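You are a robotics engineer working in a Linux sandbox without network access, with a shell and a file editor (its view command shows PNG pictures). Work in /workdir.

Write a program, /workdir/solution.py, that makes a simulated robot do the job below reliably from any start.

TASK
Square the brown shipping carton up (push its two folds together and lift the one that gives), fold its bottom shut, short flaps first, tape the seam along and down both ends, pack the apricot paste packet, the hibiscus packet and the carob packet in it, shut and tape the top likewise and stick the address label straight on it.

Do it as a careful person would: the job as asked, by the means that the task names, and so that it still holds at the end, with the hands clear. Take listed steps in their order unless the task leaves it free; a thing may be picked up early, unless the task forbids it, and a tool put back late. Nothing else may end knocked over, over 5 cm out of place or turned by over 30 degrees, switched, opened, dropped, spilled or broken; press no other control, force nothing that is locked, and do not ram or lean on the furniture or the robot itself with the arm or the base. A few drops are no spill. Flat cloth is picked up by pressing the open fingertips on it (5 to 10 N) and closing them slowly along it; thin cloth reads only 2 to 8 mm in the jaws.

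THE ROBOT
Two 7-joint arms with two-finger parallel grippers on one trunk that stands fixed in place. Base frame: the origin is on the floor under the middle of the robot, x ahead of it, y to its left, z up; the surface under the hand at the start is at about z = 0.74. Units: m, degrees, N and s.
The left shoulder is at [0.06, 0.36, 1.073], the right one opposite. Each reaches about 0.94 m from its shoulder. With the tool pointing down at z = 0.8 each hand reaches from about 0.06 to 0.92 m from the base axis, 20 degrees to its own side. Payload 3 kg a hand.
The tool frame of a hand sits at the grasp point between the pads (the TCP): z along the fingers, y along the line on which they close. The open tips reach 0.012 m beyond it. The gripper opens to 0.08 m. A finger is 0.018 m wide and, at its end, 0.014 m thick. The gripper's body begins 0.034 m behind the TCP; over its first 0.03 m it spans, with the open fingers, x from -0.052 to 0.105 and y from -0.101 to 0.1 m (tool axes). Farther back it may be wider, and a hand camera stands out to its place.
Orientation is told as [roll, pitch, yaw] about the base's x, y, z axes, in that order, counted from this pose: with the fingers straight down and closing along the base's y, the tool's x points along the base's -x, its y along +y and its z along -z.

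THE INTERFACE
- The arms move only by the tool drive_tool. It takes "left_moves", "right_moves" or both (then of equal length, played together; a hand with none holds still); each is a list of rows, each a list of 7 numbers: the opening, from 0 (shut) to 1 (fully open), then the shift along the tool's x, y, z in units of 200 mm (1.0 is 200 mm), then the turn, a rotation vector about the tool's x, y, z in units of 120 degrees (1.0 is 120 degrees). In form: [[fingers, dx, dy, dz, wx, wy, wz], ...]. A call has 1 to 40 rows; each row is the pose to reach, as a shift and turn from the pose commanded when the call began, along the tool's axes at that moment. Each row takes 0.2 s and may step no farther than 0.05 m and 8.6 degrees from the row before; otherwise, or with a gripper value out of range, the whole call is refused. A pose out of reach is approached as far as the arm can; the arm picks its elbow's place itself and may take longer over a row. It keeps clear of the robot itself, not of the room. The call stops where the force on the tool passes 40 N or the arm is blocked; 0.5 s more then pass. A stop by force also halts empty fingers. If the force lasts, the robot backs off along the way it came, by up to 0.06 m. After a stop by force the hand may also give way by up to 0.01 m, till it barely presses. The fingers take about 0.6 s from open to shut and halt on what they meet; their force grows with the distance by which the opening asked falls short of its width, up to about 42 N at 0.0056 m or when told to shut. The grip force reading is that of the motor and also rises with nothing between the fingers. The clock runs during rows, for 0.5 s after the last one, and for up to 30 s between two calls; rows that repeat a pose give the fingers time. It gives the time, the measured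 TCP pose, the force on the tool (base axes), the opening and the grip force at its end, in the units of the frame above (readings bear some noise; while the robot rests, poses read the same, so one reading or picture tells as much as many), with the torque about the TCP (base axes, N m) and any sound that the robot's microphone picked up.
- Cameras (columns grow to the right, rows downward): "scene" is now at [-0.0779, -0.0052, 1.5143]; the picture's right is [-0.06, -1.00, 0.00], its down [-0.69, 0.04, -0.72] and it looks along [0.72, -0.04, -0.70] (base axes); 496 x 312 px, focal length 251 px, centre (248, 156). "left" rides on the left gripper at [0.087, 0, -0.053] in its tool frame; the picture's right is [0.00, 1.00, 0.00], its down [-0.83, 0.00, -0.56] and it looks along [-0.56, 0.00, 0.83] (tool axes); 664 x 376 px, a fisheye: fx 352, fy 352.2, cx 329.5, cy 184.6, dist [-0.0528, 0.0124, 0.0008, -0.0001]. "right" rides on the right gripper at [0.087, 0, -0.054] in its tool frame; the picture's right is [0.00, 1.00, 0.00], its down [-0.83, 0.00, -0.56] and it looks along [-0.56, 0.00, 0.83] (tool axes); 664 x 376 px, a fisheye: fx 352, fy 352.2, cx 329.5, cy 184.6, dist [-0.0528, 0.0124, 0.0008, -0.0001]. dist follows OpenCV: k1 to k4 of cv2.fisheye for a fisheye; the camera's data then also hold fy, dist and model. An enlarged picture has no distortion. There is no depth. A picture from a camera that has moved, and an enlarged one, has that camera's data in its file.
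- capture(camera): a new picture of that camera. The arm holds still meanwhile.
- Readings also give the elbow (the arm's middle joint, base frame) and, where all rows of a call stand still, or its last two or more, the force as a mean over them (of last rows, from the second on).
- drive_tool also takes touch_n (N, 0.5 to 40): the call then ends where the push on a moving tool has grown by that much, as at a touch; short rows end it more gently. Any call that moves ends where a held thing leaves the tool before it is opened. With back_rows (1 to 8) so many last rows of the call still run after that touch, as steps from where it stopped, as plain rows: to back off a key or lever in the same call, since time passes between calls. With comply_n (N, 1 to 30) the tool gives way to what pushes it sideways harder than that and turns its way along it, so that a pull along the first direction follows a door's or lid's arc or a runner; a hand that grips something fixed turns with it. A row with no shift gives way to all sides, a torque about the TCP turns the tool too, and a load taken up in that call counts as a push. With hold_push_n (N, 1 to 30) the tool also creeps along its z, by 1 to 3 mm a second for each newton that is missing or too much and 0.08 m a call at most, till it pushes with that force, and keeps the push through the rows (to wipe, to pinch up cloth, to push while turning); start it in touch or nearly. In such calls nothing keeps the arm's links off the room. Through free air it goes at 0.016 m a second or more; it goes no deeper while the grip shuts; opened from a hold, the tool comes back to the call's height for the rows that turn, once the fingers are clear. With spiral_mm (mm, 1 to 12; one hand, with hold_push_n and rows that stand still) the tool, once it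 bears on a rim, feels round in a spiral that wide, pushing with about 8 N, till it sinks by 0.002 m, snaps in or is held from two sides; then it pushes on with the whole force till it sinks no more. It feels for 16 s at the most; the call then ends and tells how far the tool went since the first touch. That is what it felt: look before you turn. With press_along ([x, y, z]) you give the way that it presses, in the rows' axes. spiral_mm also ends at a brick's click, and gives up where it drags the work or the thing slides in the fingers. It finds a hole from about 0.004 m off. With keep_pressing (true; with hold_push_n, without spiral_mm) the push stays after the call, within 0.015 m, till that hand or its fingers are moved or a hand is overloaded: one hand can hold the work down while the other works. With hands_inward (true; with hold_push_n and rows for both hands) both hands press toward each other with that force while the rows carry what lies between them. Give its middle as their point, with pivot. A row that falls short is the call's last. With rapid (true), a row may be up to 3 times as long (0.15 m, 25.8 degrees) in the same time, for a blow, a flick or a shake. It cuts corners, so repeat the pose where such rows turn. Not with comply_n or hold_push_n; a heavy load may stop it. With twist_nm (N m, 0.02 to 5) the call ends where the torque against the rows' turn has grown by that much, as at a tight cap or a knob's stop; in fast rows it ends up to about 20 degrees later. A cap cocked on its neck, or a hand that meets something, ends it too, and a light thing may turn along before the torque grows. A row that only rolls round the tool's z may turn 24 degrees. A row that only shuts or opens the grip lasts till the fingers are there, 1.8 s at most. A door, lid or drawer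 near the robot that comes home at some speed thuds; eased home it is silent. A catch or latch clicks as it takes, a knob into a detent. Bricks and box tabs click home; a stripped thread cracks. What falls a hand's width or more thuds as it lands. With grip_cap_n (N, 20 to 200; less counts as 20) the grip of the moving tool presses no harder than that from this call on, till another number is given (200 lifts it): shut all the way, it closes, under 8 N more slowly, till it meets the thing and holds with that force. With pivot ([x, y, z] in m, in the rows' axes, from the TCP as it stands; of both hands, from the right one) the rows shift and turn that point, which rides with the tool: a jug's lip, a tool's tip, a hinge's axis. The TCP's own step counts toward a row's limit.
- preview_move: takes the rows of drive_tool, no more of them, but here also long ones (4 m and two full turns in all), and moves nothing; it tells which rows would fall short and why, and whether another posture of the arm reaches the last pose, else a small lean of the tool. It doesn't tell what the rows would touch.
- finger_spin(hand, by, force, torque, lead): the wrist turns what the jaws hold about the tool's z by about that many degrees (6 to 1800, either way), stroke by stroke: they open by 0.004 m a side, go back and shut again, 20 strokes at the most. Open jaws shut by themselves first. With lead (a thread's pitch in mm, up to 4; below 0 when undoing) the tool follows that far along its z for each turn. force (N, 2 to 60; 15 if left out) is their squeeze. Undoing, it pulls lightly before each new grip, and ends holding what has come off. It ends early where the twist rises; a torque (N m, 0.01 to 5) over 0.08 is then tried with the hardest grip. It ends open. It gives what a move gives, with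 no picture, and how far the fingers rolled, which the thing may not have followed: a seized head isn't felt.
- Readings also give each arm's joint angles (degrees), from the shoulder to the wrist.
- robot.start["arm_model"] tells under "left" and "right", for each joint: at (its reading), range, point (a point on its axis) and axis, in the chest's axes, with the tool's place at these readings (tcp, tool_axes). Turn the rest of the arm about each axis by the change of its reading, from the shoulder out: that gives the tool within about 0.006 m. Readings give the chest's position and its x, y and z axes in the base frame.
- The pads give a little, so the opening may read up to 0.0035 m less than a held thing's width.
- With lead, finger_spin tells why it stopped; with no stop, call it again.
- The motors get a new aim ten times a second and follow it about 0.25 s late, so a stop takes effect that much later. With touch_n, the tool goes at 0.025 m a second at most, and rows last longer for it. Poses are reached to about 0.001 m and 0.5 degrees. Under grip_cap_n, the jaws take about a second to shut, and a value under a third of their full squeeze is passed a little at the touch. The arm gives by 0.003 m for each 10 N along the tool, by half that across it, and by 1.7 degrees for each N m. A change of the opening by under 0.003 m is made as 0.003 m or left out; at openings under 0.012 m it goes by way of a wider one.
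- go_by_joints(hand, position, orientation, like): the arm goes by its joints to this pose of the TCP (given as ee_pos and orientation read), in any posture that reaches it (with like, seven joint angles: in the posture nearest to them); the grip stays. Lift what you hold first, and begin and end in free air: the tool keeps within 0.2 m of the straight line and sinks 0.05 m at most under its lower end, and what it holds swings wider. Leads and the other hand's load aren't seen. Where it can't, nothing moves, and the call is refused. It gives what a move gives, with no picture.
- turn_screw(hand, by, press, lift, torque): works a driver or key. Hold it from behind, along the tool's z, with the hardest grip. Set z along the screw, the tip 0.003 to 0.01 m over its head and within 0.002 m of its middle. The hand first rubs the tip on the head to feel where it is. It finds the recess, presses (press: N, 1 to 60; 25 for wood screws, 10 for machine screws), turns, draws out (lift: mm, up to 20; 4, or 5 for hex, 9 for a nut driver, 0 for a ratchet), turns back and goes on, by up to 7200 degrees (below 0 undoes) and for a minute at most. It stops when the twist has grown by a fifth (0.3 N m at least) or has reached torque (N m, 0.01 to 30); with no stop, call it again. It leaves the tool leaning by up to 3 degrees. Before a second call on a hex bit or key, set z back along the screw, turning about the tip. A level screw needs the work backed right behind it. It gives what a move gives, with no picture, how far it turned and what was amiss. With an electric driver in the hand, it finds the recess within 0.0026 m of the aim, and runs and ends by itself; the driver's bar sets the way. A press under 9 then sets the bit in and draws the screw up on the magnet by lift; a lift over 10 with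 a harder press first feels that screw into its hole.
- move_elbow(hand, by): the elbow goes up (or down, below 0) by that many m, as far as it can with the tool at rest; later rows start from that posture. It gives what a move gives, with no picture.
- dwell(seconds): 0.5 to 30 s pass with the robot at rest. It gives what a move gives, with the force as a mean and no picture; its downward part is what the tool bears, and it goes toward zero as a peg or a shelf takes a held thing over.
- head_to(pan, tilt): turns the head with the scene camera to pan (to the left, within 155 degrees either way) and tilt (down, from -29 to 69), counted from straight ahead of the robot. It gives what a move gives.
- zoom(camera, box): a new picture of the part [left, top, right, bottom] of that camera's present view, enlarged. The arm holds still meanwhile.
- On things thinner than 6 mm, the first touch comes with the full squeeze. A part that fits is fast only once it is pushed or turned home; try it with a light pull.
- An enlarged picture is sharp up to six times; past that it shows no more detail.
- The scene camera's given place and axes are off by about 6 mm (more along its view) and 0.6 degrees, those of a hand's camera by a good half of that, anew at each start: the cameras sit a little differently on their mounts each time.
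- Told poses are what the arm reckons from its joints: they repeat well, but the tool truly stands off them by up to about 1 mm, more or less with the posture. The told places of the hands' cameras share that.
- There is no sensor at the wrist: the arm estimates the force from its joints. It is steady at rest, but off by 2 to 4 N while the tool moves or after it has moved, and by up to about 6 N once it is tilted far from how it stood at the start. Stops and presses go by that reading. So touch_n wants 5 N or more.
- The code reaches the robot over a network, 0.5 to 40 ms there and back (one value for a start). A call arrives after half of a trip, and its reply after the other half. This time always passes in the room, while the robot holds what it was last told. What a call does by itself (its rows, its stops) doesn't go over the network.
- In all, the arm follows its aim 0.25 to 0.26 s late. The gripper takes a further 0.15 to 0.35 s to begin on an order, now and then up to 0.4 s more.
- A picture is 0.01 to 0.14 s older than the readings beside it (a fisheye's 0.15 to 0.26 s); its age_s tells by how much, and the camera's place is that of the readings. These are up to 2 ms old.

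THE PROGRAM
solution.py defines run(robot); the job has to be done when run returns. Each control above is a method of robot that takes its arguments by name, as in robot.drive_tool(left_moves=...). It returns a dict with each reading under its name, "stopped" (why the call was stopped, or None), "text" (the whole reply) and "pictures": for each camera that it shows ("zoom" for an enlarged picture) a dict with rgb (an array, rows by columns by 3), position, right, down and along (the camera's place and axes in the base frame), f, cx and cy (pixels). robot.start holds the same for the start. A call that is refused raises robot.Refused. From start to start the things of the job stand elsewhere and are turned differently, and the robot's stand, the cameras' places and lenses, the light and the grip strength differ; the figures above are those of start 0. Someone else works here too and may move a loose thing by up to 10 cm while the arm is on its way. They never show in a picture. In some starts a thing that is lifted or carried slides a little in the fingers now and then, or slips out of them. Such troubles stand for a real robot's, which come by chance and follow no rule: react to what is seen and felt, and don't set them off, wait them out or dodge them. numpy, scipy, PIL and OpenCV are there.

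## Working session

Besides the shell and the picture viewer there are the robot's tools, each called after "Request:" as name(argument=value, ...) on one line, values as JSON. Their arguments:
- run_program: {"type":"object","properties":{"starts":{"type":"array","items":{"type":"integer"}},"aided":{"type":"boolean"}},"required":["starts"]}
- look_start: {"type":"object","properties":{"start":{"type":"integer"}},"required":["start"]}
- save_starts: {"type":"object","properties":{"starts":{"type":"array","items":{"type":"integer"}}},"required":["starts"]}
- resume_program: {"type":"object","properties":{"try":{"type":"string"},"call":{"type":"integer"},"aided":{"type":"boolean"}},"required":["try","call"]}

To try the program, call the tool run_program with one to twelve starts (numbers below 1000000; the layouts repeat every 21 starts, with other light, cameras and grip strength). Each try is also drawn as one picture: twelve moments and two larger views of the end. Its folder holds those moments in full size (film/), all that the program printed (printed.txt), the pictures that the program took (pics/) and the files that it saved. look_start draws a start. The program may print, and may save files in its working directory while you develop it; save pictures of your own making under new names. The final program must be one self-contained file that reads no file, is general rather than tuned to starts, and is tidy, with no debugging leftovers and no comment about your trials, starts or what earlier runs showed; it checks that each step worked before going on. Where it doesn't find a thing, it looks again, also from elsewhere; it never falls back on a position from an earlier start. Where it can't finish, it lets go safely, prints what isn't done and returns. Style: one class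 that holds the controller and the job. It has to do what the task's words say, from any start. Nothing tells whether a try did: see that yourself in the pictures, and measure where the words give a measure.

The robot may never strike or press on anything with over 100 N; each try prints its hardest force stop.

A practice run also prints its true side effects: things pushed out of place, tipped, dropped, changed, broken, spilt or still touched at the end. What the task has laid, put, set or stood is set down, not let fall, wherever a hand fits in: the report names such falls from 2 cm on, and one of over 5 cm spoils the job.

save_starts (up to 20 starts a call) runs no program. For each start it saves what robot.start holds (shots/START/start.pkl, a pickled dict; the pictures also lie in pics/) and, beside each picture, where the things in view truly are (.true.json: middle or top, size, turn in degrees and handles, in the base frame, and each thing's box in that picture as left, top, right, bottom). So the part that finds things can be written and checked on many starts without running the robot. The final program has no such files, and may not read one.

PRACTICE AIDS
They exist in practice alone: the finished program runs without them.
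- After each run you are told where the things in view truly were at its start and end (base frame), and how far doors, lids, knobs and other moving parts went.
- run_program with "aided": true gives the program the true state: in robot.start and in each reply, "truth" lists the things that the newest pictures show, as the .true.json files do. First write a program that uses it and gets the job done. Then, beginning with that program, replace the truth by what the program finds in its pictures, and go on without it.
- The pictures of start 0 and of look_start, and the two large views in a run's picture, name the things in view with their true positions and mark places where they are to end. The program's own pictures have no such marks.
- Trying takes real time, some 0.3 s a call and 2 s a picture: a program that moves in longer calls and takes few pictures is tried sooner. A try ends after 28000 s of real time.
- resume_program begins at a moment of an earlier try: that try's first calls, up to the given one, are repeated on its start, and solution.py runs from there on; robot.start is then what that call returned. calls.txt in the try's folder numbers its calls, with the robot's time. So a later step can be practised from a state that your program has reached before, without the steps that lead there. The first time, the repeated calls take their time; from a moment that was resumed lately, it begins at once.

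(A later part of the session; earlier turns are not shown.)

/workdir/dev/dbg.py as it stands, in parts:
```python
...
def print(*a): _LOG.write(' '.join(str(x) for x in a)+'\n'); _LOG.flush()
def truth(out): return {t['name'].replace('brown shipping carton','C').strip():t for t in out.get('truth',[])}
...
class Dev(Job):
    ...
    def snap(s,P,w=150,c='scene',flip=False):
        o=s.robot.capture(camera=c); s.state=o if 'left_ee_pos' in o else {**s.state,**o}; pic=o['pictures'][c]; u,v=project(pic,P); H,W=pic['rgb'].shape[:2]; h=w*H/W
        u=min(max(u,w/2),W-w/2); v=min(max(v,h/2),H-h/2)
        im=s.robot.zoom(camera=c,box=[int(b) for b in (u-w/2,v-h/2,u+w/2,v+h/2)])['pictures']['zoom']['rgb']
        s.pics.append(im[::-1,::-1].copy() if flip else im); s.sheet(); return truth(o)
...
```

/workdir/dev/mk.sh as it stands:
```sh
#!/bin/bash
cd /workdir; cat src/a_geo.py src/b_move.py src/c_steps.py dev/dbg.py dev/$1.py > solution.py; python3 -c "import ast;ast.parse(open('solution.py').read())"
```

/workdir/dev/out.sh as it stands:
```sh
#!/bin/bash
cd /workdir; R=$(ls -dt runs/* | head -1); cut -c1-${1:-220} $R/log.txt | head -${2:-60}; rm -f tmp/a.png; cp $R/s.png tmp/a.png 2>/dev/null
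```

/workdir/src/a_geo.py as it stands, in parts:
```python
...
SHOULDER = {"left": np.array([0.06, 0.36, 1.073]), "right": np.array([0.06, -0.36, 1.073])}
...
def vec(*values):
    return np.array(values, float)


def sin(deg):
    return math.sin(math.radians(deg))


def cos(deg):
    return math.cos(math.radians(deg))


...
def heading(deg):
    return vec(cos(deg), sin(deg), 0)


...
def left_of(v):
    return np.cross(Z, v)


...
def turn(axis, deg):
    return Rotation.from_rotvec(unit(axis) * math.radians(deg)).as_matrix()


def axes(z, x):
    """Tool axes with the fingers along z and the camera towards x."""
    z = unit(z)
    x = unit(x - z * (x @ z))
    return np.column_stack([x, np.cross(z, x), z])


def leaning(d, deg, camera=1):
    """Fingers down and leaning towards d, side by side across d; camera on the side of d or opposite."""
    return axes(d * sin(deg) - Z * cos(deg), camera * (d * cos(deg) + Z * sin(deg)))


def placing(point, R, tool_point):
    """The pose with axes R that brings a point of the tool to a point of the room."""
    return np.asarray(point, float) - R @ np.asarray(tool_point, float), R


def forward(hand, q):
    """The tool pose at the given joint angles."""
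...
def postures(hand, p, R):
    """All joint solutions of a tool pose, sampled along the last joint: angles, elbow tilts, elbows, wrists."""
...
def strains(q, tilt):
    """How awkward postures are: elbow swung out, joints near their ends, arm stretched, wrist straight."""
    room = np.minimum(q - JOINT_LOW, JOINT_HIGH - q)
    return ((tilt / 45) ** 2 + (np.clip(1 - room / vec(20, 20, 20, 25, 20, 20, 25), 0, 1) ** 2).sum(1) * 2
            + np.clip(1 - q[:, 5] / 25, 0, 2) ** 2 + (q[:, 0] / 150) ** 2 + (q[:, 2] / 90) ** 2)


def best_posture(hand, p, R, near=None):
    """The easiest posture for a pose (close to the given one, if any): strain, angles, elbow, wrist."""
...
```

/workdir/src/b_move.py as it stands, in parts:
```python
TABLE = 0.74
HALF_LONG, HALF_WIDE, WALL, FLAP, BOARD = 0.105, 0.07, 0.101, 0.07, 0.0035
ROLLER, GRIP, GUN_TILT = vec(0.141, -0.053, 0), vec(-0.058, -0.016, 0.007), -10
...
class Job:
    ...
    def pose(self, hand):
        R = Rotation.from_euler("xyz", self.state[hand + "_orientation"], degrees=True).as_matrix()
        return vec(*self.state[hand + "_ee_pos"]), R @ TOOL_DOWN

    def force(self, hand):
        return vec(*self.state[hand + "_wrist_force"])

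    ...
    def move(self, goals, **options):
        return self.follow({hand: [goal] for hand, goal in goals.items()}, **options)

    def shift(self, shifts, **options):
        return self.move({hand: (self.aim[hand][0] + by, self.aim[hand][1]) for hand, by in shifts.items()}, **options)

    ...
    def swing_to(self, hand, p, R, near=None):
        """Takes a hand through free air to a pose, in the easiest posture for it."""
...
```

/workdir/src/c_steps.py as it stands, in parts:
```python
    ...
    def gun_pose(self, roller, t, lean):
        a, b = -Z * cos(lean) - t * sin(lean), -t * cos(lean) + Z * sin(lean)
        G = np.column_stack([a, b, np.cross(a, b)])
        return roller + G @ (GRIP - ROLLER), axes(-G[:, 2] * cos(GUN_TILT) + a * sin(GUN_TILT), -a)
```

View /workdir/runs/024_start0/film.png

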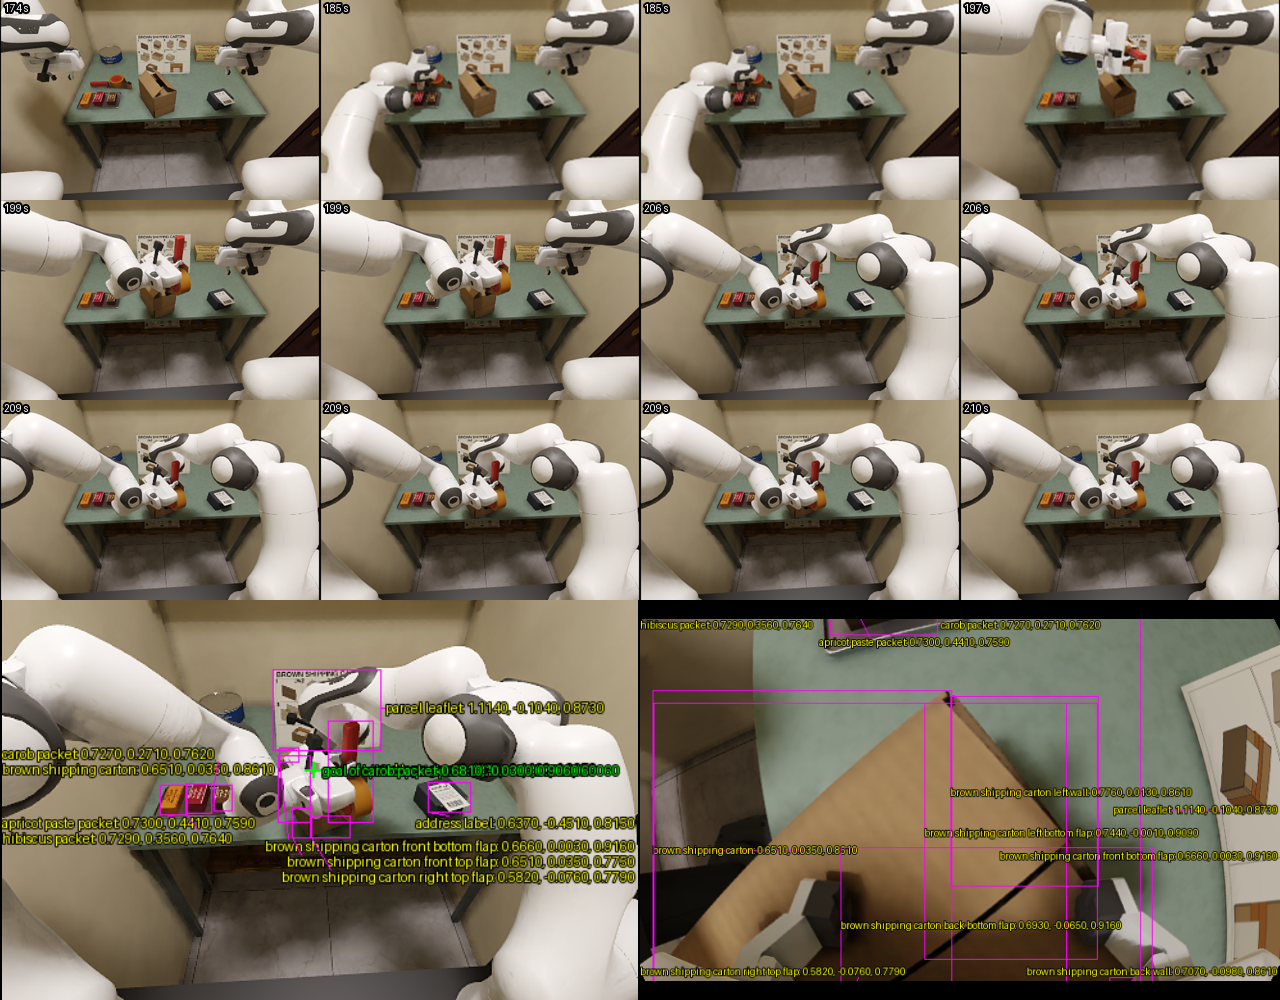

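```bash
cd /workdir && cat > dev/f4.py <<'EOF'
def run(robot):
    j=Dev(robot); j.robot.n=114; j.jaws['left']=0
    t=heading(25); c=vec(0.679,-0.0315,0); n=left_of(t); rim=TABLE+FLAP+WALL; top=rim+BOARD
    G=lambda s,h,l=0: j.gun_pose(c+s*t+(top+h)*Z,t,l)
    def lg(tag):
        f=j.force('left'); g=j.force('right'); p,R=j.pose('left'); p0,R0=j.gun_pose(vec(0,0,0),t,0); P=p-R@R0.T@p0-c
        T=truth(j.state); a=' '.join('%s=%.0f'%(''.join(w[0] for w in k.split()[1:]),x['now']) for k,x in sorted(T.items()) if 'now' in x and 'flap' in k and abs(x['now'])>2)
        print(j.robot.n,tag,'s=%.1f n=%.1f h=%.1f'%(1000*P@t,1000*P@n,1000*(P[2]-top)),'F t%.1f n%.1f z%.1f'%(f@t,f@n,f[2]),'T%.2f'%(vec(*j.state['left_torque'])@n),'R t%.1f n%.1f z%.1f'%(g@t,g@n,g[2]),a,T.get('C',{}).get('centre'),j.state.get('sound'))
    j.shift({'right':-0.003*Z},step=0.002); lg('hold')
    j.move({'left':G(-0.128,-0.052)},step=0.005); lg('near')
    for s in (-0.121,-0.117,-0.113):
        j.move({'left':G(s,-0.052)},step=0.002); lg('press')
    for h in (-0.04,-0.025,-0.01,0):
        j.move({'left':G(-0.113,h)},step=0.003); lg('up')
    for s,h in ((-0.111,0.005),(-0.105,0.009),(-0.09,0.009),(-0.075,0.009),(-0.06,0.009)):
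        j.move({'left':G(s,h)},step=0.003); lg('on')
    j.snap(c-0.1*t+rim*Z,90)
    j.shift({'right':0.03*Z-0.03*n},step=0.01); lg('off'); j.shift({'right':0.05*Z-0.15*n}); lg('off')
    j.snap(c-0.1*t+rim*Z,90)
    for s in (-0.04,-0.02,0):
        j.move({'left':G(s,0.009,(s+0.06)*200)},step=0.004); lg('on')
    j.snap(c-0.1*t+rim*Z,90)
EOF
dev/mk.sh f4
```

```text
(no output)
```

Request:
resume_program(try="024_start0", call=114, aided=true)

```text
start 0: the program ran to its end; ended at 239 s after 25 calls; force stops 0; side effects: parcel gun is still touched; picture: runs/025_start0/film.png
truly, at the start (base frame, m): brown shipping carton middle [0.688, 0.038, 0.742], turned -85.0 degrees; apricot paste packet middle [0.73, 0.441, 0.759], turned -1.0 degrees; brown shipping carton inside top [0.643, 0.034, 0.813], turned -85.0 degrees; hibiscus packet middle [0.729, 0.356, 0.764], turned -1.0 degrees; carob packet middle [0.727, 0.271, 0.762], turned -1.0 degrees; address label middle [0.637, -0.451, 0.815], turned -73.0 degrees; brown shipping carton back wall middle [0.7, -0.102, 0.751], turned to 178.0 degrees (shut 90.0, open 0.0); brown shipping carton back bottom flap middle [0.614, -0.109, 0.751], turned to 0.0 degrees (shut 90.0, open 0.0); brown shipping carton back top flap middle [0.786, -0.094, 0.751], turned to 0.0 degrees (shut 90.0, open 0.0); packet tray middle [0.729, 0.356, 0.746], turned -91.0 degrees; brown shipping carton front bottom flap middle [0.602, 0.03, 0.742], turned to 0.0 degrees (shut 90.0, open 0.0); brown shipping carton left wall middle [0.685, 0.073, 0.748], turned to 2.0 degrees (shut 90.0, open 0.0); brown shipping carton front top flap middle [0.774, 0.045, 0.742], turned to 0.0 degrees (shut 90.0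, open 0.0); brown shipping carton left bottom flap middle [0.603, 0.066, 0.748], turned to 0.0 degrees (shut 90.0, open 0.0); label feeder middle [0.662, -0.443, 0.777], turned -73.0 degrees; brown shipping carton left top flap middle [0.767, 0.08, 0.748], turned to 0.0 degrees (shut 90.0, open 0.0)
truly, at the end (base frame, m): brown shipping carton middle [0.774, 0.03, 0.861], turned -177.0 degrees; apricot paste packet middle [0.73, 0.441, 0.759], turned -1.0 degrees; hibiscus packet middle [0.729, 0.356, 0.764], turned -1.0 degrees; carob packet middle [0.727, 0.271, 0.762], turned -1.0 degrees; address label middle [0.637, -0.451, 0.815], turned -73.0 degrees; red tape gun middle [0.658, -0.041, 1.075], turned -157.0 degrees; brown shipping carton back bottom flap middle [0.775, -0.087, 0.936], turned to 48.2 degrees (shut 90.0, open 0.0); brown shipping carton back wall middle [0.777, -0.113, 0.861], turned to 92.5 degrees (shut 90.0, open 0.0); brown shipping carton left bottom flap middle [0.847, -0.036, 0.909], turned to 88.5 degrees (shut 90.0, open 0.0); brown shipping carton right bottom flap middle [0.705, -0.047, 0.909], turned to 88.5 degrees (shut 90.0, open 0.0); brown shipping carton front bottom flap middle [0.776, 0.003, 0.935], turned to 49.6 degrees (shut 90.0, open 0.0); brown shipping carton left wall middle [0.882, -0.035, 0.861], turned to 87.5 degrees (shut 90.0, open 0.0); brown shipping carton right wall middle [0.669, -0.048, 0.861], turned to 87.5 degrees (shut 90.0, open 0.0); brown shipping carton back top flap middle [0.777, -0.113, 0.775], turned to 1.2 degrees (shut 90.0, open 0.0); brown shipping carton right top flap middle [0.669, -0.048, 0.779], turned to -0.0 degrees (shut 90.0, open 0.0); brown shipping carton front top flap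 middle [0.774, 0.031, 0.775], turned to -0.8 degrees (shut 90.0, open 0.0)
truly, parts that move: brown shipping carton back wall turns from 90 (shut) to 0 (open) degrees: 178 at the start, 91.8 to 178 on the way, 92.5 at the end; brown shipping carton back bottom flap turns from 90 (shut) to 0 (open) degrees: 0 at the start, 0 to 87.4 on the way, 48.2 at the end; brown shipping carton back top flap turns from 90 (shut) to 0 (open) degrees: 0 at the start, 0 to 3.9 on the way, 1.2 at the end; brown shipping carton front bottom flap turns from 90 (shut) to 0 (open) degrees: 0 at the start, 0 to 86.9 on the way, 49.6 at the end; brown shipping carton left wall turns from 90 (shut) to 0 (open) degrees: 2 at the start, 2 to 88.2 on the way, 87.5 at the end; brown shipping carton front top flap turns from 90 (shut) to 0 (open) degrees: 0 at the start, -0.8 to 1.8 on the way, -0.8 at the end; brown shipping carton left bottom flap turns from 90 (shut) to 0 (open) degrees: 0 at the start, 0 to 89.6 on the way, 88.5 at the end; brown shipping carton left top flap turns from 90 (shut) to 0 (open) degrees: 0 at the start, 0 to 0 on the way, 0 at the end
```

```bash
cd /workdir && dev/out.sh 330; tail -1 runs/025_start0/calls.txt
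```

```text
115 hold s=-145.7 n=3.4 h=-52.4 F t1.8 n1.1 z-5.1 T0.09 R t-0.6 n0.5 z9.5 bbf=87 btf=4 fbf=86 lbf=90 rbf=90 [0.651, 0.035, 0.861] None
116 near s=-128.1 n=0.5 h=-51.6 F t2.9 n2.0 z-6.5 T0.04 R t-0.9 n0.2 z9.3 bbf=87 btf=4 fbf=87 lbf=90 rbf=90 [0.651, 0.035, 0.861] None
117 press s=-120.7 n=-0.2 h=-51.4 F t2.7 n1.7 z-6.2 T0.04 R t-0.4 n0.4 z9.0 bbf=87 btf=4 fbf=87 lbf=90 rbf=90 [0.651, 0.035, 0.861] None
118 press s=-117.5 n=-0.4 h=-52.1 F t3.2 n1.0 z-5.5 T-0.01 R t-0.3 n0.6 z9.2 bbf=87 btf=4 fbf=87 lbf=90 rbf=90 [0.651, 0.035, 0.861] None
119 press s=-117.3 n=-0.3 h=-51.7 F t1.9 n1.1 z-4.7 T0.34 R t-0.1 n0.4 z8.9 bbf=87 btf=4 fbf=87 lbf=90 rbf=90 [0.651, 0.035, 0.861] None
   NOTE 120 drive_tool ['left hand out of reach, approached as far as the arm can: row 2 (row 2: the arm would meet the other arm; short by 0.004 m and 0.0']
120 up s=-117.3 n=-0.2 h=-51.7 F t1.9 n0.9 z-4.9 T0.34 R t-0.1 n0.4 z9.0 bbf=87 btf=4 fbf=87 lbf=90 rbf=90 [0.651, 0.035, 0.861] None
   NOTE 121 drive_tool ['left hand out of reach, approached as far as the arm can: row 2 (row 2: the arm would meet the other arm; short by 0.006 m and 0.0']
121 up s=-117.3 n=-0.2 h=-51.7 F t1.9 n1.1 z-5.1 T0.32 R t-0.0 n0.4 z8.9 bbf=87 btf=4 fbf=87 lbf=90 rbf=90 [0.651, 0.035, 0.861] None
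   NOTE 122 drive_tool ['left hand out of reach, approached as far as the arm can: row 2 (row 2: the arm would meet the other arm; short by 0.006 m and 0.0']
122 up s=-117.3 n=-0.2 h=-51.7 F t2.0 n0.9 z-5.1 T0.33 R t-0.1 n0.4 z8.9 bbf=87 btf=4 fbf=87 lbf=90 rbf=90 [0.651, 0.035, 0.861] None
   NOTE 123 drive_tool ['left hand out of reach, approached as far as the arm can: row 2 (row 2: the arm would meet the other arm; short by 0.006 m and 0.0']
123 up s=-117.3 n=-0.2 h=-51.7 F t2.0 n1.2 z-5.1 T0.31 R t-0.0 n0.4 z8.9 bbf=87 btf=4 fbf=87 lbf=90 rbf=90 [0.651, 0.035, 0.861] None
   NOTE 124 drive_tool ['left hand out of reach, approached as far as the arm can: row 2 (row 2: the arm would meet the other arm; short by 0.006 m and 0.0']
124 on s=-117.3 n=-0.2 h=-51.7 F t1.9 n1.1 z-5.3 T0.34 R t-0.0 n0.4 z8.9 bbf=87 btf=4 fbf=87 lbf=90 rbf=90 [0.651, 0.035, 0.861] None
   NOTE 125 drive_tool ['left hand out of reach, approached as far as the arm can: row 2 (row 2: the arm would meet the other arm; short by 0.006 m and 0.0']
125 on s=-117.3 n=-0.3 h=-51.7 F t2.1 n1.1 z-5.1 T0.33 R t0.0 n0.3 z8.9 bbf=87 btf=4 fbf=87 lbf=90 rbf=90 [0.651, 0.035, 0.861] None
   NOTE 126 drive_tool ['left hand out of reach, approached as far as the arm can: row 2 (row 2: the arm would meet the other arm; short by 0.006 m and 0.0']
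126 on s=-117.3 n=-0.3 h=-51.7 F t2.2 n1.1 z-5.0 T0.32 R t0.0 n0.3 z8.8 bbf=87 btf=4 fbf=87 lbf=90 rbf=90 [0.651, 0.035, 0.861] None
   NOTE 127 drive_tool ['left hand out of reach, approached as far as the arm can: row 2 (row 2: the arm would meet the other arm; short by 0.006 m and 0.0']
127 on s=-117.3 n=-0.2 h=-51.7 F t2.0 n1.0 z-5.2 T0.34 R t0.1 n0.3 z8.9 bbf=87 btf=4 fbf=87 lbf=90 rbf=90 [0.651, 0.035, 0.861] None
   NOTE 128 drive_tool ['left hand out of reach, approached as far as the arm can: row 2 (row 2: the arm would meet the other arm; short by 0.006 m and 0.0']
128 on s=-117.3 n=-0.2 h=-51.7 F t2.0 n1.2 z-5.3 T0.32 R t0.0 n0.3 z8.9 bbf=87 btf=4 fbf=87 lbf=90 rbf=90 [0.651, 0.035, 0.861] None
131 off s=-114.7 n=-0.2 h=-51.3 F t4.0 n0.5 z-4.8 T0.04 R t-0.5 n0.5 z-0.3 bbf=51 btf=3 fbf=67 lbf=89 rbf=89 [0.659, 0.028, 0.861] None
132 off s=-114.5 n=-0.3 h=-51.3 F t4.6 n-0.8 z-4.8 T-0.00 R t-0.3 n-1.4 z-1.4 bbf=48 fbf=51 lbf=89 rbf=88 [0.689, 0.006, 0.861] None
135 on s=-37.1 n=0.3 h=10.5 F t2.0 n0.8 z-7.1 T0.05 R t-0.8 n-1.2 z-1.4 bbf=48 fbf=51 lbf=89 rbf=88 [0.743, 0.018, 0.861] None
136 on s=-17.2 n=-0.4 h=9.9 F t3.5 n-0.2 z-6.0 T0.02 R t-0.8 n-1.1 z-1.3 bbf=48 fbf=50 lbf=88 rbf=88 [0.754, 0.027, 0.861] None
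137 on s=2.2 n=-0.1 h=10.4 F t3.2 n0.9 z-7.9 T-0.23 R t-0.7 n-1.1 z-1.3 bbf=48 fbf=50 lbf=88 rbf=88 [0.774, 0.03, 0.861] None
139 239.0 s zoom
```

View /workdir/tmp/a.png

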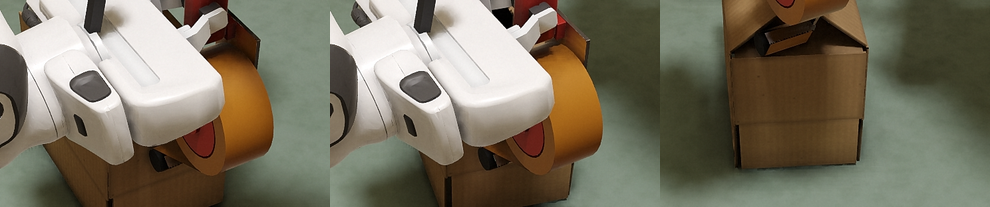

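```bash
cd /workdir && cat > dev/model.py <<'EOF'
exec(open('/workdir/src/a_geo.py').read())
def line(a,b,n,r): return [(*(a+(b-a)*f),r) for f in np.linspace(0,1,n)]
HAND=np.array(line(vec(0,-0.075,-0.06),vec(0,0.075,-0.06),5,0.035)+line(vec(0,0,-0.11),vec(0,0,-0.25),4,0.05)+line(vec(0.04,0,-0.07),vec(0.087,0,-0.055),2,0.022)+[(-0.04,0,-0.057,0.02),(0,0.03,-0.015,0.025),(0,-0.03,-0.015,0.025)])
def body(hand,q):
    mirror, y = vec(1, 1 if hand == "left" else -1, 1), vec(0, 1, 0)
    upper = turn(Z, -q[0]) @ turn(y, q[1]) @ turn(Z, -q[2]); lower = upper @ turn(y, q[3]); five=lower @ turn(Z, -q[4])
    e=SHOULDER['left']+upper @ vec(0.0825, 0, 0.316); w=e+lower @ vec(-0.0825, 0, 0.384)
    p,R=forward(hand,q); side=five[:,1]*(1 if hand=='left' else -1)*SIDE
    A=np.array(line(SHOULDER['left'],e,4,0.07)+line(e,w-0.26*lower[:,2],3,0.065)+line(w-0.2*lower[:,2]+0.05*side,w+0.075*side,4,0.04)+line(w,w+0.05*side,2,0.055))
    A[:,:3]*=mirror; H=HAND.copy(); H[:,:3]=p+HAND[:,:3]@R.T
    return np.vstack([A,H])
def gap(A,B):
    d=np.linalg.norm(A[:,None,:3]-B[None,:,:3],axis=2)-A[:,None,3]-B[None,:,3]; k=np.unravel_index(d.argmin(),d.shape); return d.min(),k
SIDE=1
EOF
cat > dev/t9.py <<'EOF'
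exec(open('/workdir/dev/model.py').read())
ROLLER=vec(0.141,-0.053,0); GRIP=vec(-0.058,-0.016,0.007)
def gunpose(P,t,lean,gl,cam=-1):
    a=-Z*cos(lean)-t*sin(lean); b=-t*cos(lean)+Z*sin(lean); G=np.column_stack([a,b,np.cross(a,b)])
    return P+G@(GRIP-ROLLER), axes(-G[:,2]*cos(gl)+a*sin(gl),cam*a)
if __name__=='__main__':
  t=heading(25); c=vec(0.679,-0.0315,0); top=0.9145
  ql=best_posture('left',*gunpose(c-0.117*t+(top-0.052)*Z,t,0,-10),vec(20,11,20,133,151,66,14))[1]
  for SIDE in (1,-1): print(gap(body('left',ql),body('right',vec(17,38,10,92,46,33,93))))
  for far in (45,30):
   for gl,cam in ((-10,-1),(0,-1),(12,-1),(0,1),(15,1)):
    for c in ((0.66,-0.08),(0.70,-0.08),(0.66,0.0),(0.70,0.0)):
      s=''
      for yaw in range(-15,36,5):
        worst=0
        for top in (0.108,0.175):
          t=heading(yaw); C=vec(*c,0.74); q=None
          for x,z,l in ((-0.121,-0.05,0),(-0.121,0,0),(0,0.0125,10),(0.121,0,far),(0.121,-0.05,far)):
            k,q,_,_=best_posture('left',*gunpose(C+x*t+(top+z)*Z,t,l,gl,cam),q); worst=max(worst,k)
        if worst<4: s+=' %d:%.1f'%(yaw,worst)
      print(far,gl,cam,c,s)
EOF
python3 dev/t9.py
```

```text
(np.float64(-0.004179246890930799), (np.int64(26), np.int64(11)))
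(np.float64(-0.004179246890930799), (np.int64(26), np.int64(11)))
45 -10 -1 (0.66, -0.08)  15:0.8 20:0.2 25:0.5 30:1.5 35:3.6
45 -10 -1 (0.7, -0.08)  25:0.4 30:0.9 35:2.2
45 -10 -1 (0.66, 0.0)  10:1.1 15:0.8 20:0.7 25:0.3 30:0.7 35:1.8
45 -10 -1 (0.7, 0.0)  20:0.8 25:0.2 30:0.3 35:1.1
45 0 -1 (0.66, -0.08)  20:1.2 25:0.4 30:1.4
45 0 -1 (0.7, -0.08)  25:2.3 30:0.8 35:2.1
45 0 -1 (0.66, 0.0)  15:1.8 20:0.9 25:0.3 30:1.2 35:1.5
45 0 -1 (0.7, 0.0)  25:1.1 30:0.5 35:1.0
45 12 -1 (0.66, -0.08)  30:1.3
45 12 -1 (0.7, -0.08)  35:1.6
45 12 -1 (0.66, 0.0)  25:1.6 30:1.0 35:1.2
45 12 -1 (0.7, 0.0)  35:1.3
45 0 1 (0.66, -0.08)  20:0.3 25:0.4 30:1.4
45 0 1 (0.7, -0.08)  25:1.4 30:0.8 35:2.1
45 0 1 (0.66, 0.0)  15:0.4 20:0.2 25:0.1 30:1.2 35:1.5
45 0 1 (0.7, 0.0)  25:0.3 30:0.2 35:1.0
45 15 1 (0.66, -0.08)  25:0.6 30:0.8 35:2.3
45 15 1 (0.7, -0.08)  30:1.2 35:1.3
45 15 1 (0.66, 0.0)  20:0.7 25:0.3 30:0.4 35:1.0
45 15 1 (0.7, 0.0)  30:0.5 35:0.4
30 -10 -1 (0.66, -0.08)  5:0.7 10:0.1 15:0.1 20:0.1 25:0.5 30:1.5 35:3.6
30 -10 -1 (0.7, -0.08)  15:0.6 20:0.1 25:0.3 30:0.9 35:2.2
30 -10 -1 (0.66, 0.0)  0:0.5 5:0.4 10:0.1 15:0.8 20:0.7 25:0.3 30:0.7 35:1.8
30 -10 -1 (0.7, 0.0)  10:0.5 15:0.0 20:0.1 25:0.0 30:0.3 35:1.1
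30 0 -1 (0.66, -0.08)  10:0.4 15:0.1 20:0.1 25:0.4 30:1.4
30 0 -1 (0.7, -0.08)  15:2.3 20:0.1 25:0.2 30:0.8 35:2.1
30 0 -1 (0.66, 0.0)  5:0.4 10:0.1 15:0.2 20:0.2 25:0.1 30:1.2 35:1.5
30 0 -1 (0.7, 0.0)  15:0.4 20:0.2 25:0.1 30:0.2 35:1.0
30 12 -1 (0.66, -0.08)  10:2.8 15:0.6 20:0.4 25:0.2 30:1.0
30 12 -1 (0.7, -0.08)  20:1.8 25:0.8 30:0.5 35:1.6
30 12 -1 (0.66, 0.0)  10:1.1 15:1.1 20:0.5 25:0.2 30:0.2 35:1.2
30 12 -1 (0.7, 0.0)  15:2.7 20:0.6 25:0.4 30:0.2 35:0.6
30 0 1 (0.66, -0.08)  10:0.2 15:0.1 20:0.1 25:0.4 30:1.4
30 0 1 (0.7, -0.08)  15:2.2 20:0.1 25:0.2 30:0.8 35:2.1
30 0 1 (0.66, 0.0)  5:0.4 10:0.1 15:0.2 20:0.2 25:0.1 30:1.2 35:1.5
30 0 1 (0.7, 0.0)  15:0.2 20:0.2 25:0.1 30:0.2 35:1.0
30 15 1 (0.66, -0.08)  15:0.2 20:0.4 25:0.3 30:0.8 35:2.3
30 15 1 (0.7, -0.08)  20:1.4 25:0.4 30:0.3 35:1.3
30 15 1 (0.66, 0.0)  10:0.8 15:1.0 20:0.6 25:0.3 30:0.2 35:1.0
30 15 1 (0.7, 0.0)  20:0.7 25:0.4 30:0.3 35:0.4
```

```bash
cd /workdir && cat > dev/t10.py <<'EOF'
__name__='x'; exec(open('/workdir/dev/t9.py').read())
GUN=np.array(line(vec(-0.14,-0.016,0),vec(-0.03,-0.016,0),5,0.017)+[(0.037+0.028*cos(a),0.006+0.028*sin(a),0,0.033) for a in range(0,360,60)]+[(0.141,-0.053,z,0.016) for z in(-0.015,0.015)]+[(0.1,-0.035,0,0.028)])
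def gunbody(P,t,lean):
    a=-Z*cos(lean)-t*sin(lean); b=-t*cos(lean)+Z*sin(lean); G=np.column_stack([a,b,np.cross(a,b)]); B=GUN.copy(); B[:,:3]=P+(GUN[:,:3]-ROLLER)@G.T; return B
for yaw,c in ((25,(0.68,-0.03)),(20,(0.68,-0.03))):
  t=heading(yaw); C=vec(*c,0.74); top=0.175
  Ls=[]
  for x,z,l in ((-0.121,-0.05,-25),(-0.121,0,-25),(-0.07,0.0125,-25),(-0.04,0.0125,-25)):
    P=C+x*t+(top+z)*Z; k,q,_,_=best_posture('left',*gunpose(P,t,l,-10)); print(round(k,1),q.round()); Ls.append((body('left',q),gunbody(P,t,l)))
  for rot,lean in ((50,38),(50,46),(60,46)):
    p,R=placing(C+0.055*t+top*Z,leaning(turn(Z,rot)@t,lean,1),(-0.009,0,0.012))
    Q,tilt,e,w=postures('right',p,R); s=strains(Q,tilt)
    for k in np.argsort(s)[:24:4]:
        B=body('right',Q[k]); print(yaw,rot,lean,Q[k].round(),round(tilt[k]),round(s[k],1),[(round(1000*gap(L,B)[0]),round(1000*gap(G,B)[0])) for L,G in Ls])
EOF
python3 dev/t10.py
```

```text
0.3 [ 20.  13.  23. 136. 151.  68. -15.]
0.4 [ 34.   6.  10. 136. 152.  64.  -9.]
0.1 [ 22.   7.  17. 132. 145.  63.  -5.]
0.1 [ 20.   9.  16. 129. 142.  63.  -3.]
25 50 38 [22. 38.  4. 92. 50. 35. 91.] 2 0.0 [(46, 81), (35, 34), (0, 13), (-11, -8)]
25 50 38 [ 33.  38. -10.  91.  60.  40.  87.] 6 0.1 [(46, 75), (38, 26), (2, 15), (-10, -8)]
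25 50 38 [  4.  40.  25.  94.  31.  29. 101.] 16 0.4 [(42, 81), (27, 48), (-2, 6), (-20, -8)]
25 50 38 [ -3.  42.  33.  95.  20.  27. 107.] 22 0.9 [(37, 74), (25, 46), (0, 5), (-23, -8)]
25 50 38 [-10.  46.  42.  95.   7.  25. 115.] 29 2.0 [(34, 67), (25, 43), (-3, 8), (-22, -10)]
25 50 38 [ 75.  82. -86.  91. 120.  87.  87.] 81 4.5 [(-28, 50), (-36, 52), (-38, 15), (-37, -8)]
25 50 46 [24. 37.  0. 93. 67. 37. 77.] 0 0.0 [(49, 79), (45, 33), (15, 7), (-1, -17)]
25 50 46 [ 6. 39. 22. 95. 52. 29. 83.] 13 0.1 [(48, 79), (43, 46), (15, 6), (-4, -17)]
25 50 46 [-5. 43. 36. 96. 37. 24. 91.] 24 0.4 [(48, 71), (36, 40), (10, 2), (-12, -17)]
25 50 46 [-12.  47.  44.  98.  24.  21.  99.] 31 0.8 [(41, 65), (32, 36), (4, 0), (-15, -17)]
25 50 46 [-17.  50.  50.  98.  11.  20. 107.] 36 1.6 [(37, 62), (32, 35), (2, 2), (-13, -17)]
25 50 46 [-20.  53.  53.  99.   2.  19. 113.] 40 2.4 [(36, 60), (33, 36), (3, -3), (-13, -17)]
25 60 46 [18. 40.  5. 89. 59. 45. 75.] 3 0.0 [(76, 81), (72, 40), (42, 8), (25, -20)]
25 60 46 [ 35.  41. -18.  88.  73.  54.  71.] 12 0.2 [(77, 67), (58, 18), (42, 8), (25, -20)]
25 60 46 [-6. 45. 36. 92. 32. 34. 87.] 25 0.5 [(74, 81), (62, 55), (35, 8), (15, -20)]
25 60 46 [-14.  50.  46.  93.  18.  31.  95.] 34 0.8 [(68, 81), (59, 55), (30, 8), (12, -20)]
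25 60 46 [-20.  55.  53.  93.   5.  30. 103.] 41 1.5 [(65, 81), (60, 55), (29, 8), (14, -20)]
25 60 46 [ 65.  64. -67.  88. 107.  82.  71.] 56 2.3 [(-4, 26), (-54, -1), (-26, 8), (-23, -20)]
0.1 [ 33.  11.   8. 139. 144.  73.  -9.]
0.1 [ 24.   4.  17. 139. 144.  67.  -5.]
0.1 [ 16.   7.  20. 134. 138.  66.  -1.]
0.0 [ 17.   9.  16. 130. 134.  67.   1.]
20 50 38 [25. 37.  1. 94. 53. 32. 93.] 0 0.0 [(46, 86), (33, 42), (-1, 12), (-12, -8)]
20 50 38 [ 36.  38. -14.  93.  64.  38.  89.] 9 0.1 [(46, 77), (37, 30), (1, 14), (-11, -8)]
20 50 38 [  7.  39.  22.  96.  34.  25. 103.] 14 0.4 [(40, 80), (26, 47), (-1, 7), (-21, -8)]
20 50 38 [ -0.  41.  30.  97.  24.  23. 109.] 19 1.0 [(36, 77), (25, 46), (-1, 7), (-23, -8)]
20 50 38 [ 71.  61. -66.  91. 100.  66.  85.] 53 2.1 [(13, 40), (-32, 11), (-21, 15), (-23, -8)]
20 50 38 [ -30.   71.   70.   93.  -56.   34. -203.] 63 3.7 [(52, 65), (53, 35), (33, 4), (29, -8)]
20 50 46 [22. 36.  3. 95. 68. 32. 79.] 2 0.0 [(49, 83), (45, 46), (15, 7), (0, -17)]
20 50 46 [ 6. 38. 23. 97. 53. 24. 85.] 14 0.2 [(48, 77), (41, 44), (14, 5), (-6, -17)]
20 50 46 [-5. 42. 36. 98. 39. 19. 93.] 23 0.5 [(46, 70), (35, 39), (8, 1), (-13, -17)]
20 50 46 [-11.  45.  43. 100.  26.  17. 101.] 29 0.9 [(40, 64), (32, 35), (3, 0), (-15, -17)]
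20 50 46 [ 67.  55. -60.  94. 105.  63.  77.] 45 1.6 [(27, 40), (-18, 2), (-3, 7), (-1, -17)]
20 50 46 [ 72.  63. -68.  95. 112.  70.  79.] 56 2.3 [(2, 32), (-40, 7), (-27, 7), (-18, -17)]
20 60 46 [23. 38. -1. 91. 65. 43. 75.] 1 0.0 [(76, 81), (72, 47), (42, 8), (25, -20)]
20 60 46 [ 6. 40. 21. 93. 50. 35. 81.] 13 0.1 [(77, 81), (66, 55), (39, 8), (19, -20)]
20 60 46 [-7. 44. 36. 94. 34. 29. 89.] 24 0.5 [(72, 81), (61, 55), (33, 8), (14, -20)]
20 60 46 [-14.  48.  46.  95.  20.  26.  97.] 32 0.8 [(67, 81), (59, 55), (29, 8), (12, -20)]
20 60 46 [-19.  53.  52.  96.   7.  25. 105.] 39 1.5 [(65, 81), (60, 55), (29, 8), (14, -20)]
20 60 46 [-22.  56.  56.  96.  -2.  25. 111.] 44 2.3 [(66, 81), (61, 55), (30, 8), (15, -20)]
```

```bash
cd /workdir && python3 - <<'EOF'
s=open('dev/f4.py').read()
a=s.index("    j.shift({'right':-0.003*Z}")
head=s[:a].replace("p0,R0=j.gun_pose(vec(0,0,0),t,0)","p0,R0=j.gun_pose(vec(0,0,0),t,0)")
open('dev/f4.py','w').write(head+'''    j.move({'left':G(-0.14,-0.052,-25)},step=0.01)
    j.shift({'right':0.06*Z},step=0.01); R=leaning(turn(Z,55)@t,45,1)
    hold=lambda h:(*placing(c+0.052*t+(top+h)*Z,R,(-0.009,0,0.012)),1)
    j.move({'right':hold(0.055)}); j.move({'right':hold(-0.006)},step=0.006); lg('hold')
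    j.move({'left':G(-0.128,-0.052,-25)},step=0.005); lg('near')
    for s in (-0.121,-0.116,-0.111):
        j.move({'left':G(s,-0.052,-25)},step=0.002); lg('press')
    for h in (-0.04,-0.025,-0.01,-0.002):
        j.move({'left':G(-0.111,h,-25)},step=0.003); lg('up')
    for s,h in ((-0.109,0.004),(-0.103,0.009),(-0.09,0.009),(-0.075,0.009)):
        j.move({'left':G(s,h,-25)},step=0.003); lg('on')
    j.snap(c-0.1*t+rim*Z,90)
    j.shift({'right':0.03*Z},step=0.01); lg('off'); j.shift({'right':0.05*Z-0.15*n}); lg('off')
    j.snap(c-0.1*t+rim*Z,90)
    for s in (-0.06,-0.04,-0.02,0):
        j.move({'left':G(s,0.009,-25+(s+0.075)*500)},step=0.004); lg('on')
    j.snap(c-0.1*t+rim*Z,90)
''')
EOF
dev/mk.sh f4
```

```text
(no output)
```

Request:
resume_program(try="024_start0", call=114, aided=true)

```text
start 0: the program ran to its end; ended at 250 s after 28 calls; force stops 0; side effects: parcel gun is still touched; picture: runs/026_start0/film.png
truly, at the start (base frame, m): brown shipping carton middle [0.688, 0.038, 0.742], turned -85.0 degrees; apricot paste packet middle [0.73, 0.441, 0.759], turned -1.0 degrees; brown shipping carton inside top [0.643, 0.034, 0.813], turned -85.0 degrees; hibiscus packet middle [0.729, 0.356, 0.764], turned -1.0 degrees; carob packet middle [0.727, 0.271, 0.762], turned -1.0 degrees; address label middle [0.637, -0.451, 0.815], turned -73.0 degrees; brown shipping carton back wall middle [0.7, -0.102, 0.751], turned to 178.0 degrees (shut 90.0, open 0.0); brown shipping carton back bottom flap middle [0.614, -0.109, 0.751], turned to 0.0 degrees (shut 90.0, open 0.0); brown shipping carton back top flap middle [0.786, -0.094, 0.751], turned to 0.0 degrees (shut 90.0, open 0.0); packet tray middle [0.729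, 0.356, 0.746], turned -91.0 degrees; brown shipping carton front bottom flap middle [0.602, 0.03, 0.742], turned to 0.0 degrees (shut 90.0, open 0.0); brown shipping carton left wall middle [0.685, 0.073, 0.748], turned to 2.0 degrees (shut 90.0, open 0.0); brown shipping carton front top flap middle [0.774, 0.045, 0.742], turned to 0.0 degrees (shut 90.0, open 0.0); brown shipping carton left bottom flap middle [0.603, 0.066, 0.748], turned to 0.0 degrees (shut 90.0, open 0.0); label feeder middle [0.662, -0.443, 0.777], turned -73.0 degrees; brown shipping carton left top flap middle [0.767, 0.08, 0.748], turned to 0.0 degrees (shut 90.0, open 0.0)
truly, at the end (base frame, m): brown shipping carton middle [0.65, 0.037, 0.861], turned -154.0 degrees; apricot paste packet middle [0.73, 0.441, 0.759], turned -1.0 degrees; brown shipping carton inside top [0.681, -0.027, 0.906], turned -154.0 degrees; hibiscus packet middle [0.729, 0.356, 0.764], turned -1.0 degrees; carob packet middle [0.727, 0.271, 0.762], turned -1.0 degrees; address label middle [0.637, -0.451, 0.815], turned -73.0 degrees; red tape gun middle [0.659, -0.041, 1.074], turned -157.0 degrees; brown shipping carton back bottom flap middle [0.692, -0.062, 0.912], turned to 90.3 degrees (shut 90.0, open 0.0); brown shipping carton back wall middle [0.708, -0.095, 0.861], turned to 92.5 degrees (shut 90.0, open 0.0); brown shipping carton left bottom flap middle [0.742, 0.004, 0.908], turned to 90.0 degrees (shut 90.0, open 0.0); brown shipping carton right bottom flap middle [0.615, -0.061, 0.908], turned to 90.0 degrees (shut 90.0, open 0.0); brown shipping carton front bottom flap middle [0.665, 0.005, 0.912], turned to 90.3 degrees (shut 90.0, open 0.0); brown shipping carton left wall middle [0.775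, 0.018, 0.861], turned to 87.5 degrees (shut 90.0, open 0.0); brown shipping carton back top flap middle [0.707, -0.094, 0.775], turned to 1.7 degrees (shut 90.0, open 0.0); brown shipping carton right wall middle [0.583, -0.076, 0.861], turned to 87.5 degrees (shut 90.0, open 0.0); brown shipping carton right top flap middle [0.583, -0.076, 0.779], turned to -0.0 degrees (shut 90.0, open 0.0)
truly, parts that move: brown shipping carton back wall turns from 90 (shut) to 0 (open) degrees: 178 at the start, 91.9 to 178 on the way, 92.5 at the end; brown shipping carton back bottom flap turns from 90 (shut) to 0 (open) degrees: 0 at the start, 0 to 90.3 on the way, 90.3 at the end; brown shipping carton back top flap turns from 90 (shut) to 0 (open) degrees: 0 at the start, 0 to 2.8 on the way, 1.7 at the end; brown shipping carton front bottom flap turns from 90 (shut) to 0 (open) degrees: 0 at the start, 0 to 90.3 on the way, 90.3 at the end; brown shipping carton left wall turns from 90 (shut) to 0 (open) degrees: 2 at the start, 2 to 88.1 on the way, 87.5 at the end; brown shipping carton front top flap turns from 90 (shut) to 0 (open) degrees: 0 at the start, -1.4 to 0.7 on the way, 0.7 at the end; brown shipping carton left bottom flap turns from 90 (shut) to 0 (open) degrees: 0 at the start, 0 to 90.1 on the way, 90 at the end; brown shipping carton left top flap turns from 90 (shut) to 0 (open) degrees: 0 at the start, 0 to 0 on the way, 0 at the end
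```

```bash
cd /workdir && dev/out.sh 200; tail -1 runs/026_start0/calls.txt
```

```text
118 hold s=-139.7 n=-0.5 h=-51.5 F t3.9 n1.5 z-6.2 T0.24 R t-1.9 n1.9 z17.3 bbf=90 fbf=90 lbf=90 [0.65, 0.035, 0.861] None
119 near s=-128.2 n=-0.6 h=-51.9 F t2.7 n0.2 z-5.4 T0.24 R t-2.2 n1.8 z17.5 bbf=90 fbf=90 lbf=90 [0.65, 0.035, 0.861] None
120 press s=-120.7 n=-0.7 h=-51.6 F t2.2 n1.0 z-6.0 T0.37 R t-2.5 n1.6 z17.9 bbf=90 fbf=90 lbf=90 [0.65, 0.035, 0.861] None
121 press s=-116.6 n=-0.7 h=-51.6 F t2.2 n0.5 z-6.0 T0.36 R t-1.8 n1.6 z17.4 bbf=90 fbf=90 lbf=90 [0.65, 0.035, 0.861] None
122 press s=-116.3 n=-1.0 h=-54.5 F t-1.3 n0.6 z-4.9 T0.91 R t-1.5 n1.3 z17.1 bbf=90 fbf=90 lbf=90 [0.65, 0.035, 0.861] None
   NOTE 123 drive_tool ['heard: rip']
123 up s=-116.0 n=-1.1 h=-43.2 F t0.5 n0.2 z-8.4 T0.87 R t-1.3 n1.2 z17.2 bbf=90 fbf=90 lbf=90 [0.65, 0.035, 0.861] None
   NOTE 124 drive_tool ['heard: rip']
124 up s=-115.9 n=-0.2 h=-28.0 F t-0.2 n0.7 z-6.9 T0.81 R t-1.0 n1.4 z17.2 bbf=90 fbf=90 lbf=90 [0.651, 0.035, 0.861] None
   NOTE 125 drive_tool ['heard: rip']
125 up s=-115.8 n=-0.5 h=-13.3 F t-0.3 n-0.5 z-7.2 T0.73 R t-1.1 n1.1 z17.2 bbf=90 fbf=90 lbf=90 [0.651, 0.035, 0.861] None
126 up s=-115.6 n=-0.2 h=-4.8 F t-1.1 n0.7 z-6.6 T1.00 R t-0.4 n0.8 z16.6 bbf=90 fbf=90 lbf=90 [0.651, 0.035, 0.861] None
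   NOTE 127 drive_tool ['heard: rip']
127 on s=-111.4 n=-1.3 h=4.0 F t1.6 n0.4 z-4.9 T0.33 R t-0.9 n1.2 z17.1 bbf=90 fbf=90 lbf=90 [0.651, 0.035, 0.861] None
128 on s=-108.4 n=-2.5 h=8.2 F t-2.7 n0.5 z-3.2 T0.83 R t-0.3 n1.1 z16.8 bbf=90 fbf=90 lbf=90 [0.651, 0.035, 0.861] None
129 on s=-88.1 n=-0.8 h=12.0 F t4.1 n1.1 z-2.6 T-0.37 R t-1.1 n1.0 z17.2 bbf=90 fbf=90 lbf=90 [0.651, 0.035, 0.861] None
   NOTE 130 drive_tool ['heard: rip']
130 on s=-73.5 n=-0.6 h=11.8 F t3.0 n0.6 z-1.6 T-0.32 R t-1.1 n1.0 z17.3 bbf=90 fbf=90 lbf=90 [0.651, 0.035, 0.861] None
133 off s=-72.0 n=-0.4 h=12.0 F t3.9 n1.2 z-2.4 T-0.31 R t0.3 n-0.3 z-0.3 bbf=90 fbf=90 lbf=90 [0.65, 0.035, 0.861] None
134 off s=-72.4 n=-0.8 h=11.7 F t3.9 n0.7 z-2.0 T-0.37 R t0.4 n-0.4 z-0.9 bbf=90 fbf=90 lbf=90 [0.65, 0.036, 0.861] None
   NOTE 137 drive_tool ['heard: rip']
137 on s=-56.4 n=-0.1 h=11.1 F t3.1 n-0.3 z-3.3 T-0.11 R t0.2 n-0.8 z-0.4 bbf=90 fbf=90 lbf=90 [0.65, 0.037, 0.861] None
   NOTE 138 drive_tool ['heard: rip']
138 on s=-36.7 n=-0.7 h=10.7 F t2.3 n-0.2 z1.3 T-0.23 R t0.2 n-0.8 z-0.5 bbf=90 fbf=90 lbf=90 [0.65, 0.037, 0.861] None
   NOTE 139 drive_tool ['heard: rip']
139 on s=-18.5 n=-1.2 h=10.0 F t1.4 n0.6 z0.3 T0.05 R t0.6 n-0.8 z-1.1 bbf=90 fbf=90 lbf=90 [0.65, 0.037, 0.861] None
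   NOTE 140 drive_tool ['heard: rip']
140 on s=2.0 n=-0.3 h=9.4 F t2.4 n0.6 z-1.6 T-0.00 R t0.7 n-0.9 z-0.7 bbf=90 fbf=90 lbf=90 [0.65, 0.037, 0.861] None
142 249.7 s zoom
```

View /workdir/tmp/a.png

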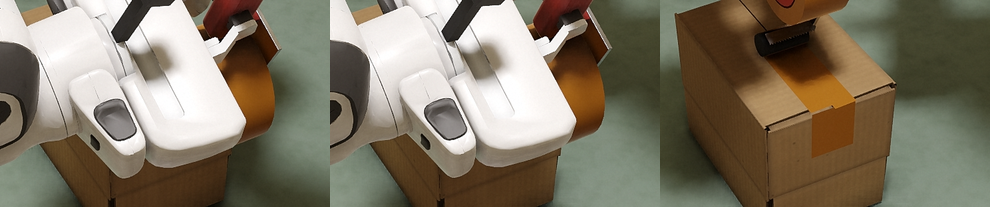

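```bash
cd /workdir && python3 - <<'EOF'
s=open('dev/f4.py').read()
a=s.index("    j.move({'left':G(-0.14")
open('dev/f5.py','w').write(s[:a].replace('n=114','n=142').replace("t=heading(25); c=vec(0.679,-0.0315,0)","t=heading(25); c=vec(0.679,-0.029,0)")+'''    for s,l in ((0.03,25),(0.06,37),(0.095,50)):
        j.move({'left':G(s,0.008,l)},step=0.004,swing=3); lg('on')
    R=leaning(t,0,-1); hold=lambda h:(*placing(c-0.055*t+(top+h)*Z,R,(0,0,0.012)),1)
    j.move({'right':(hold(0.08)[0]-0.12*n,j.aim['right'][1])}); j.swing_to('right',hold(0.08)[0]-0.1*n,R); j.move({'right':hold(0.03)}); j.move({'right':hold(-0.005)},step=0.005); lg('hold')
    for s,h in ((0.105,0.008),(0.112,0.004),(0.115,-0.004),(0.115,-0.02),(0.115,-0.035),(0.115,-0.05)):
        j.move({'left':G(s,h,50)},step=0.003); lg('down')
    j.snap(c+0.12*t+rim*Z,90)
    for l in (45,40,35,30,25,20):
        j.move({'left':G(0.117,-0.05,l)},swing=2); lg('tip %d'%l)
    j.snap(c+0.12*t+rim*Z,90)
    j.move({'left':G(0.135,-0.055,20)},step=0.004); lg('away')
    j.move({'left':G(0.15,-0.06,25)},step=0.004); lg('away')
    j.move({'left':G(0.15,0.05,25)},step=0.01); lg('away')
    j.snap(c+0.12*t+rim*Z,90)
''')
EOF
dev/mk.sh f5
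```

```text
(no output)
```

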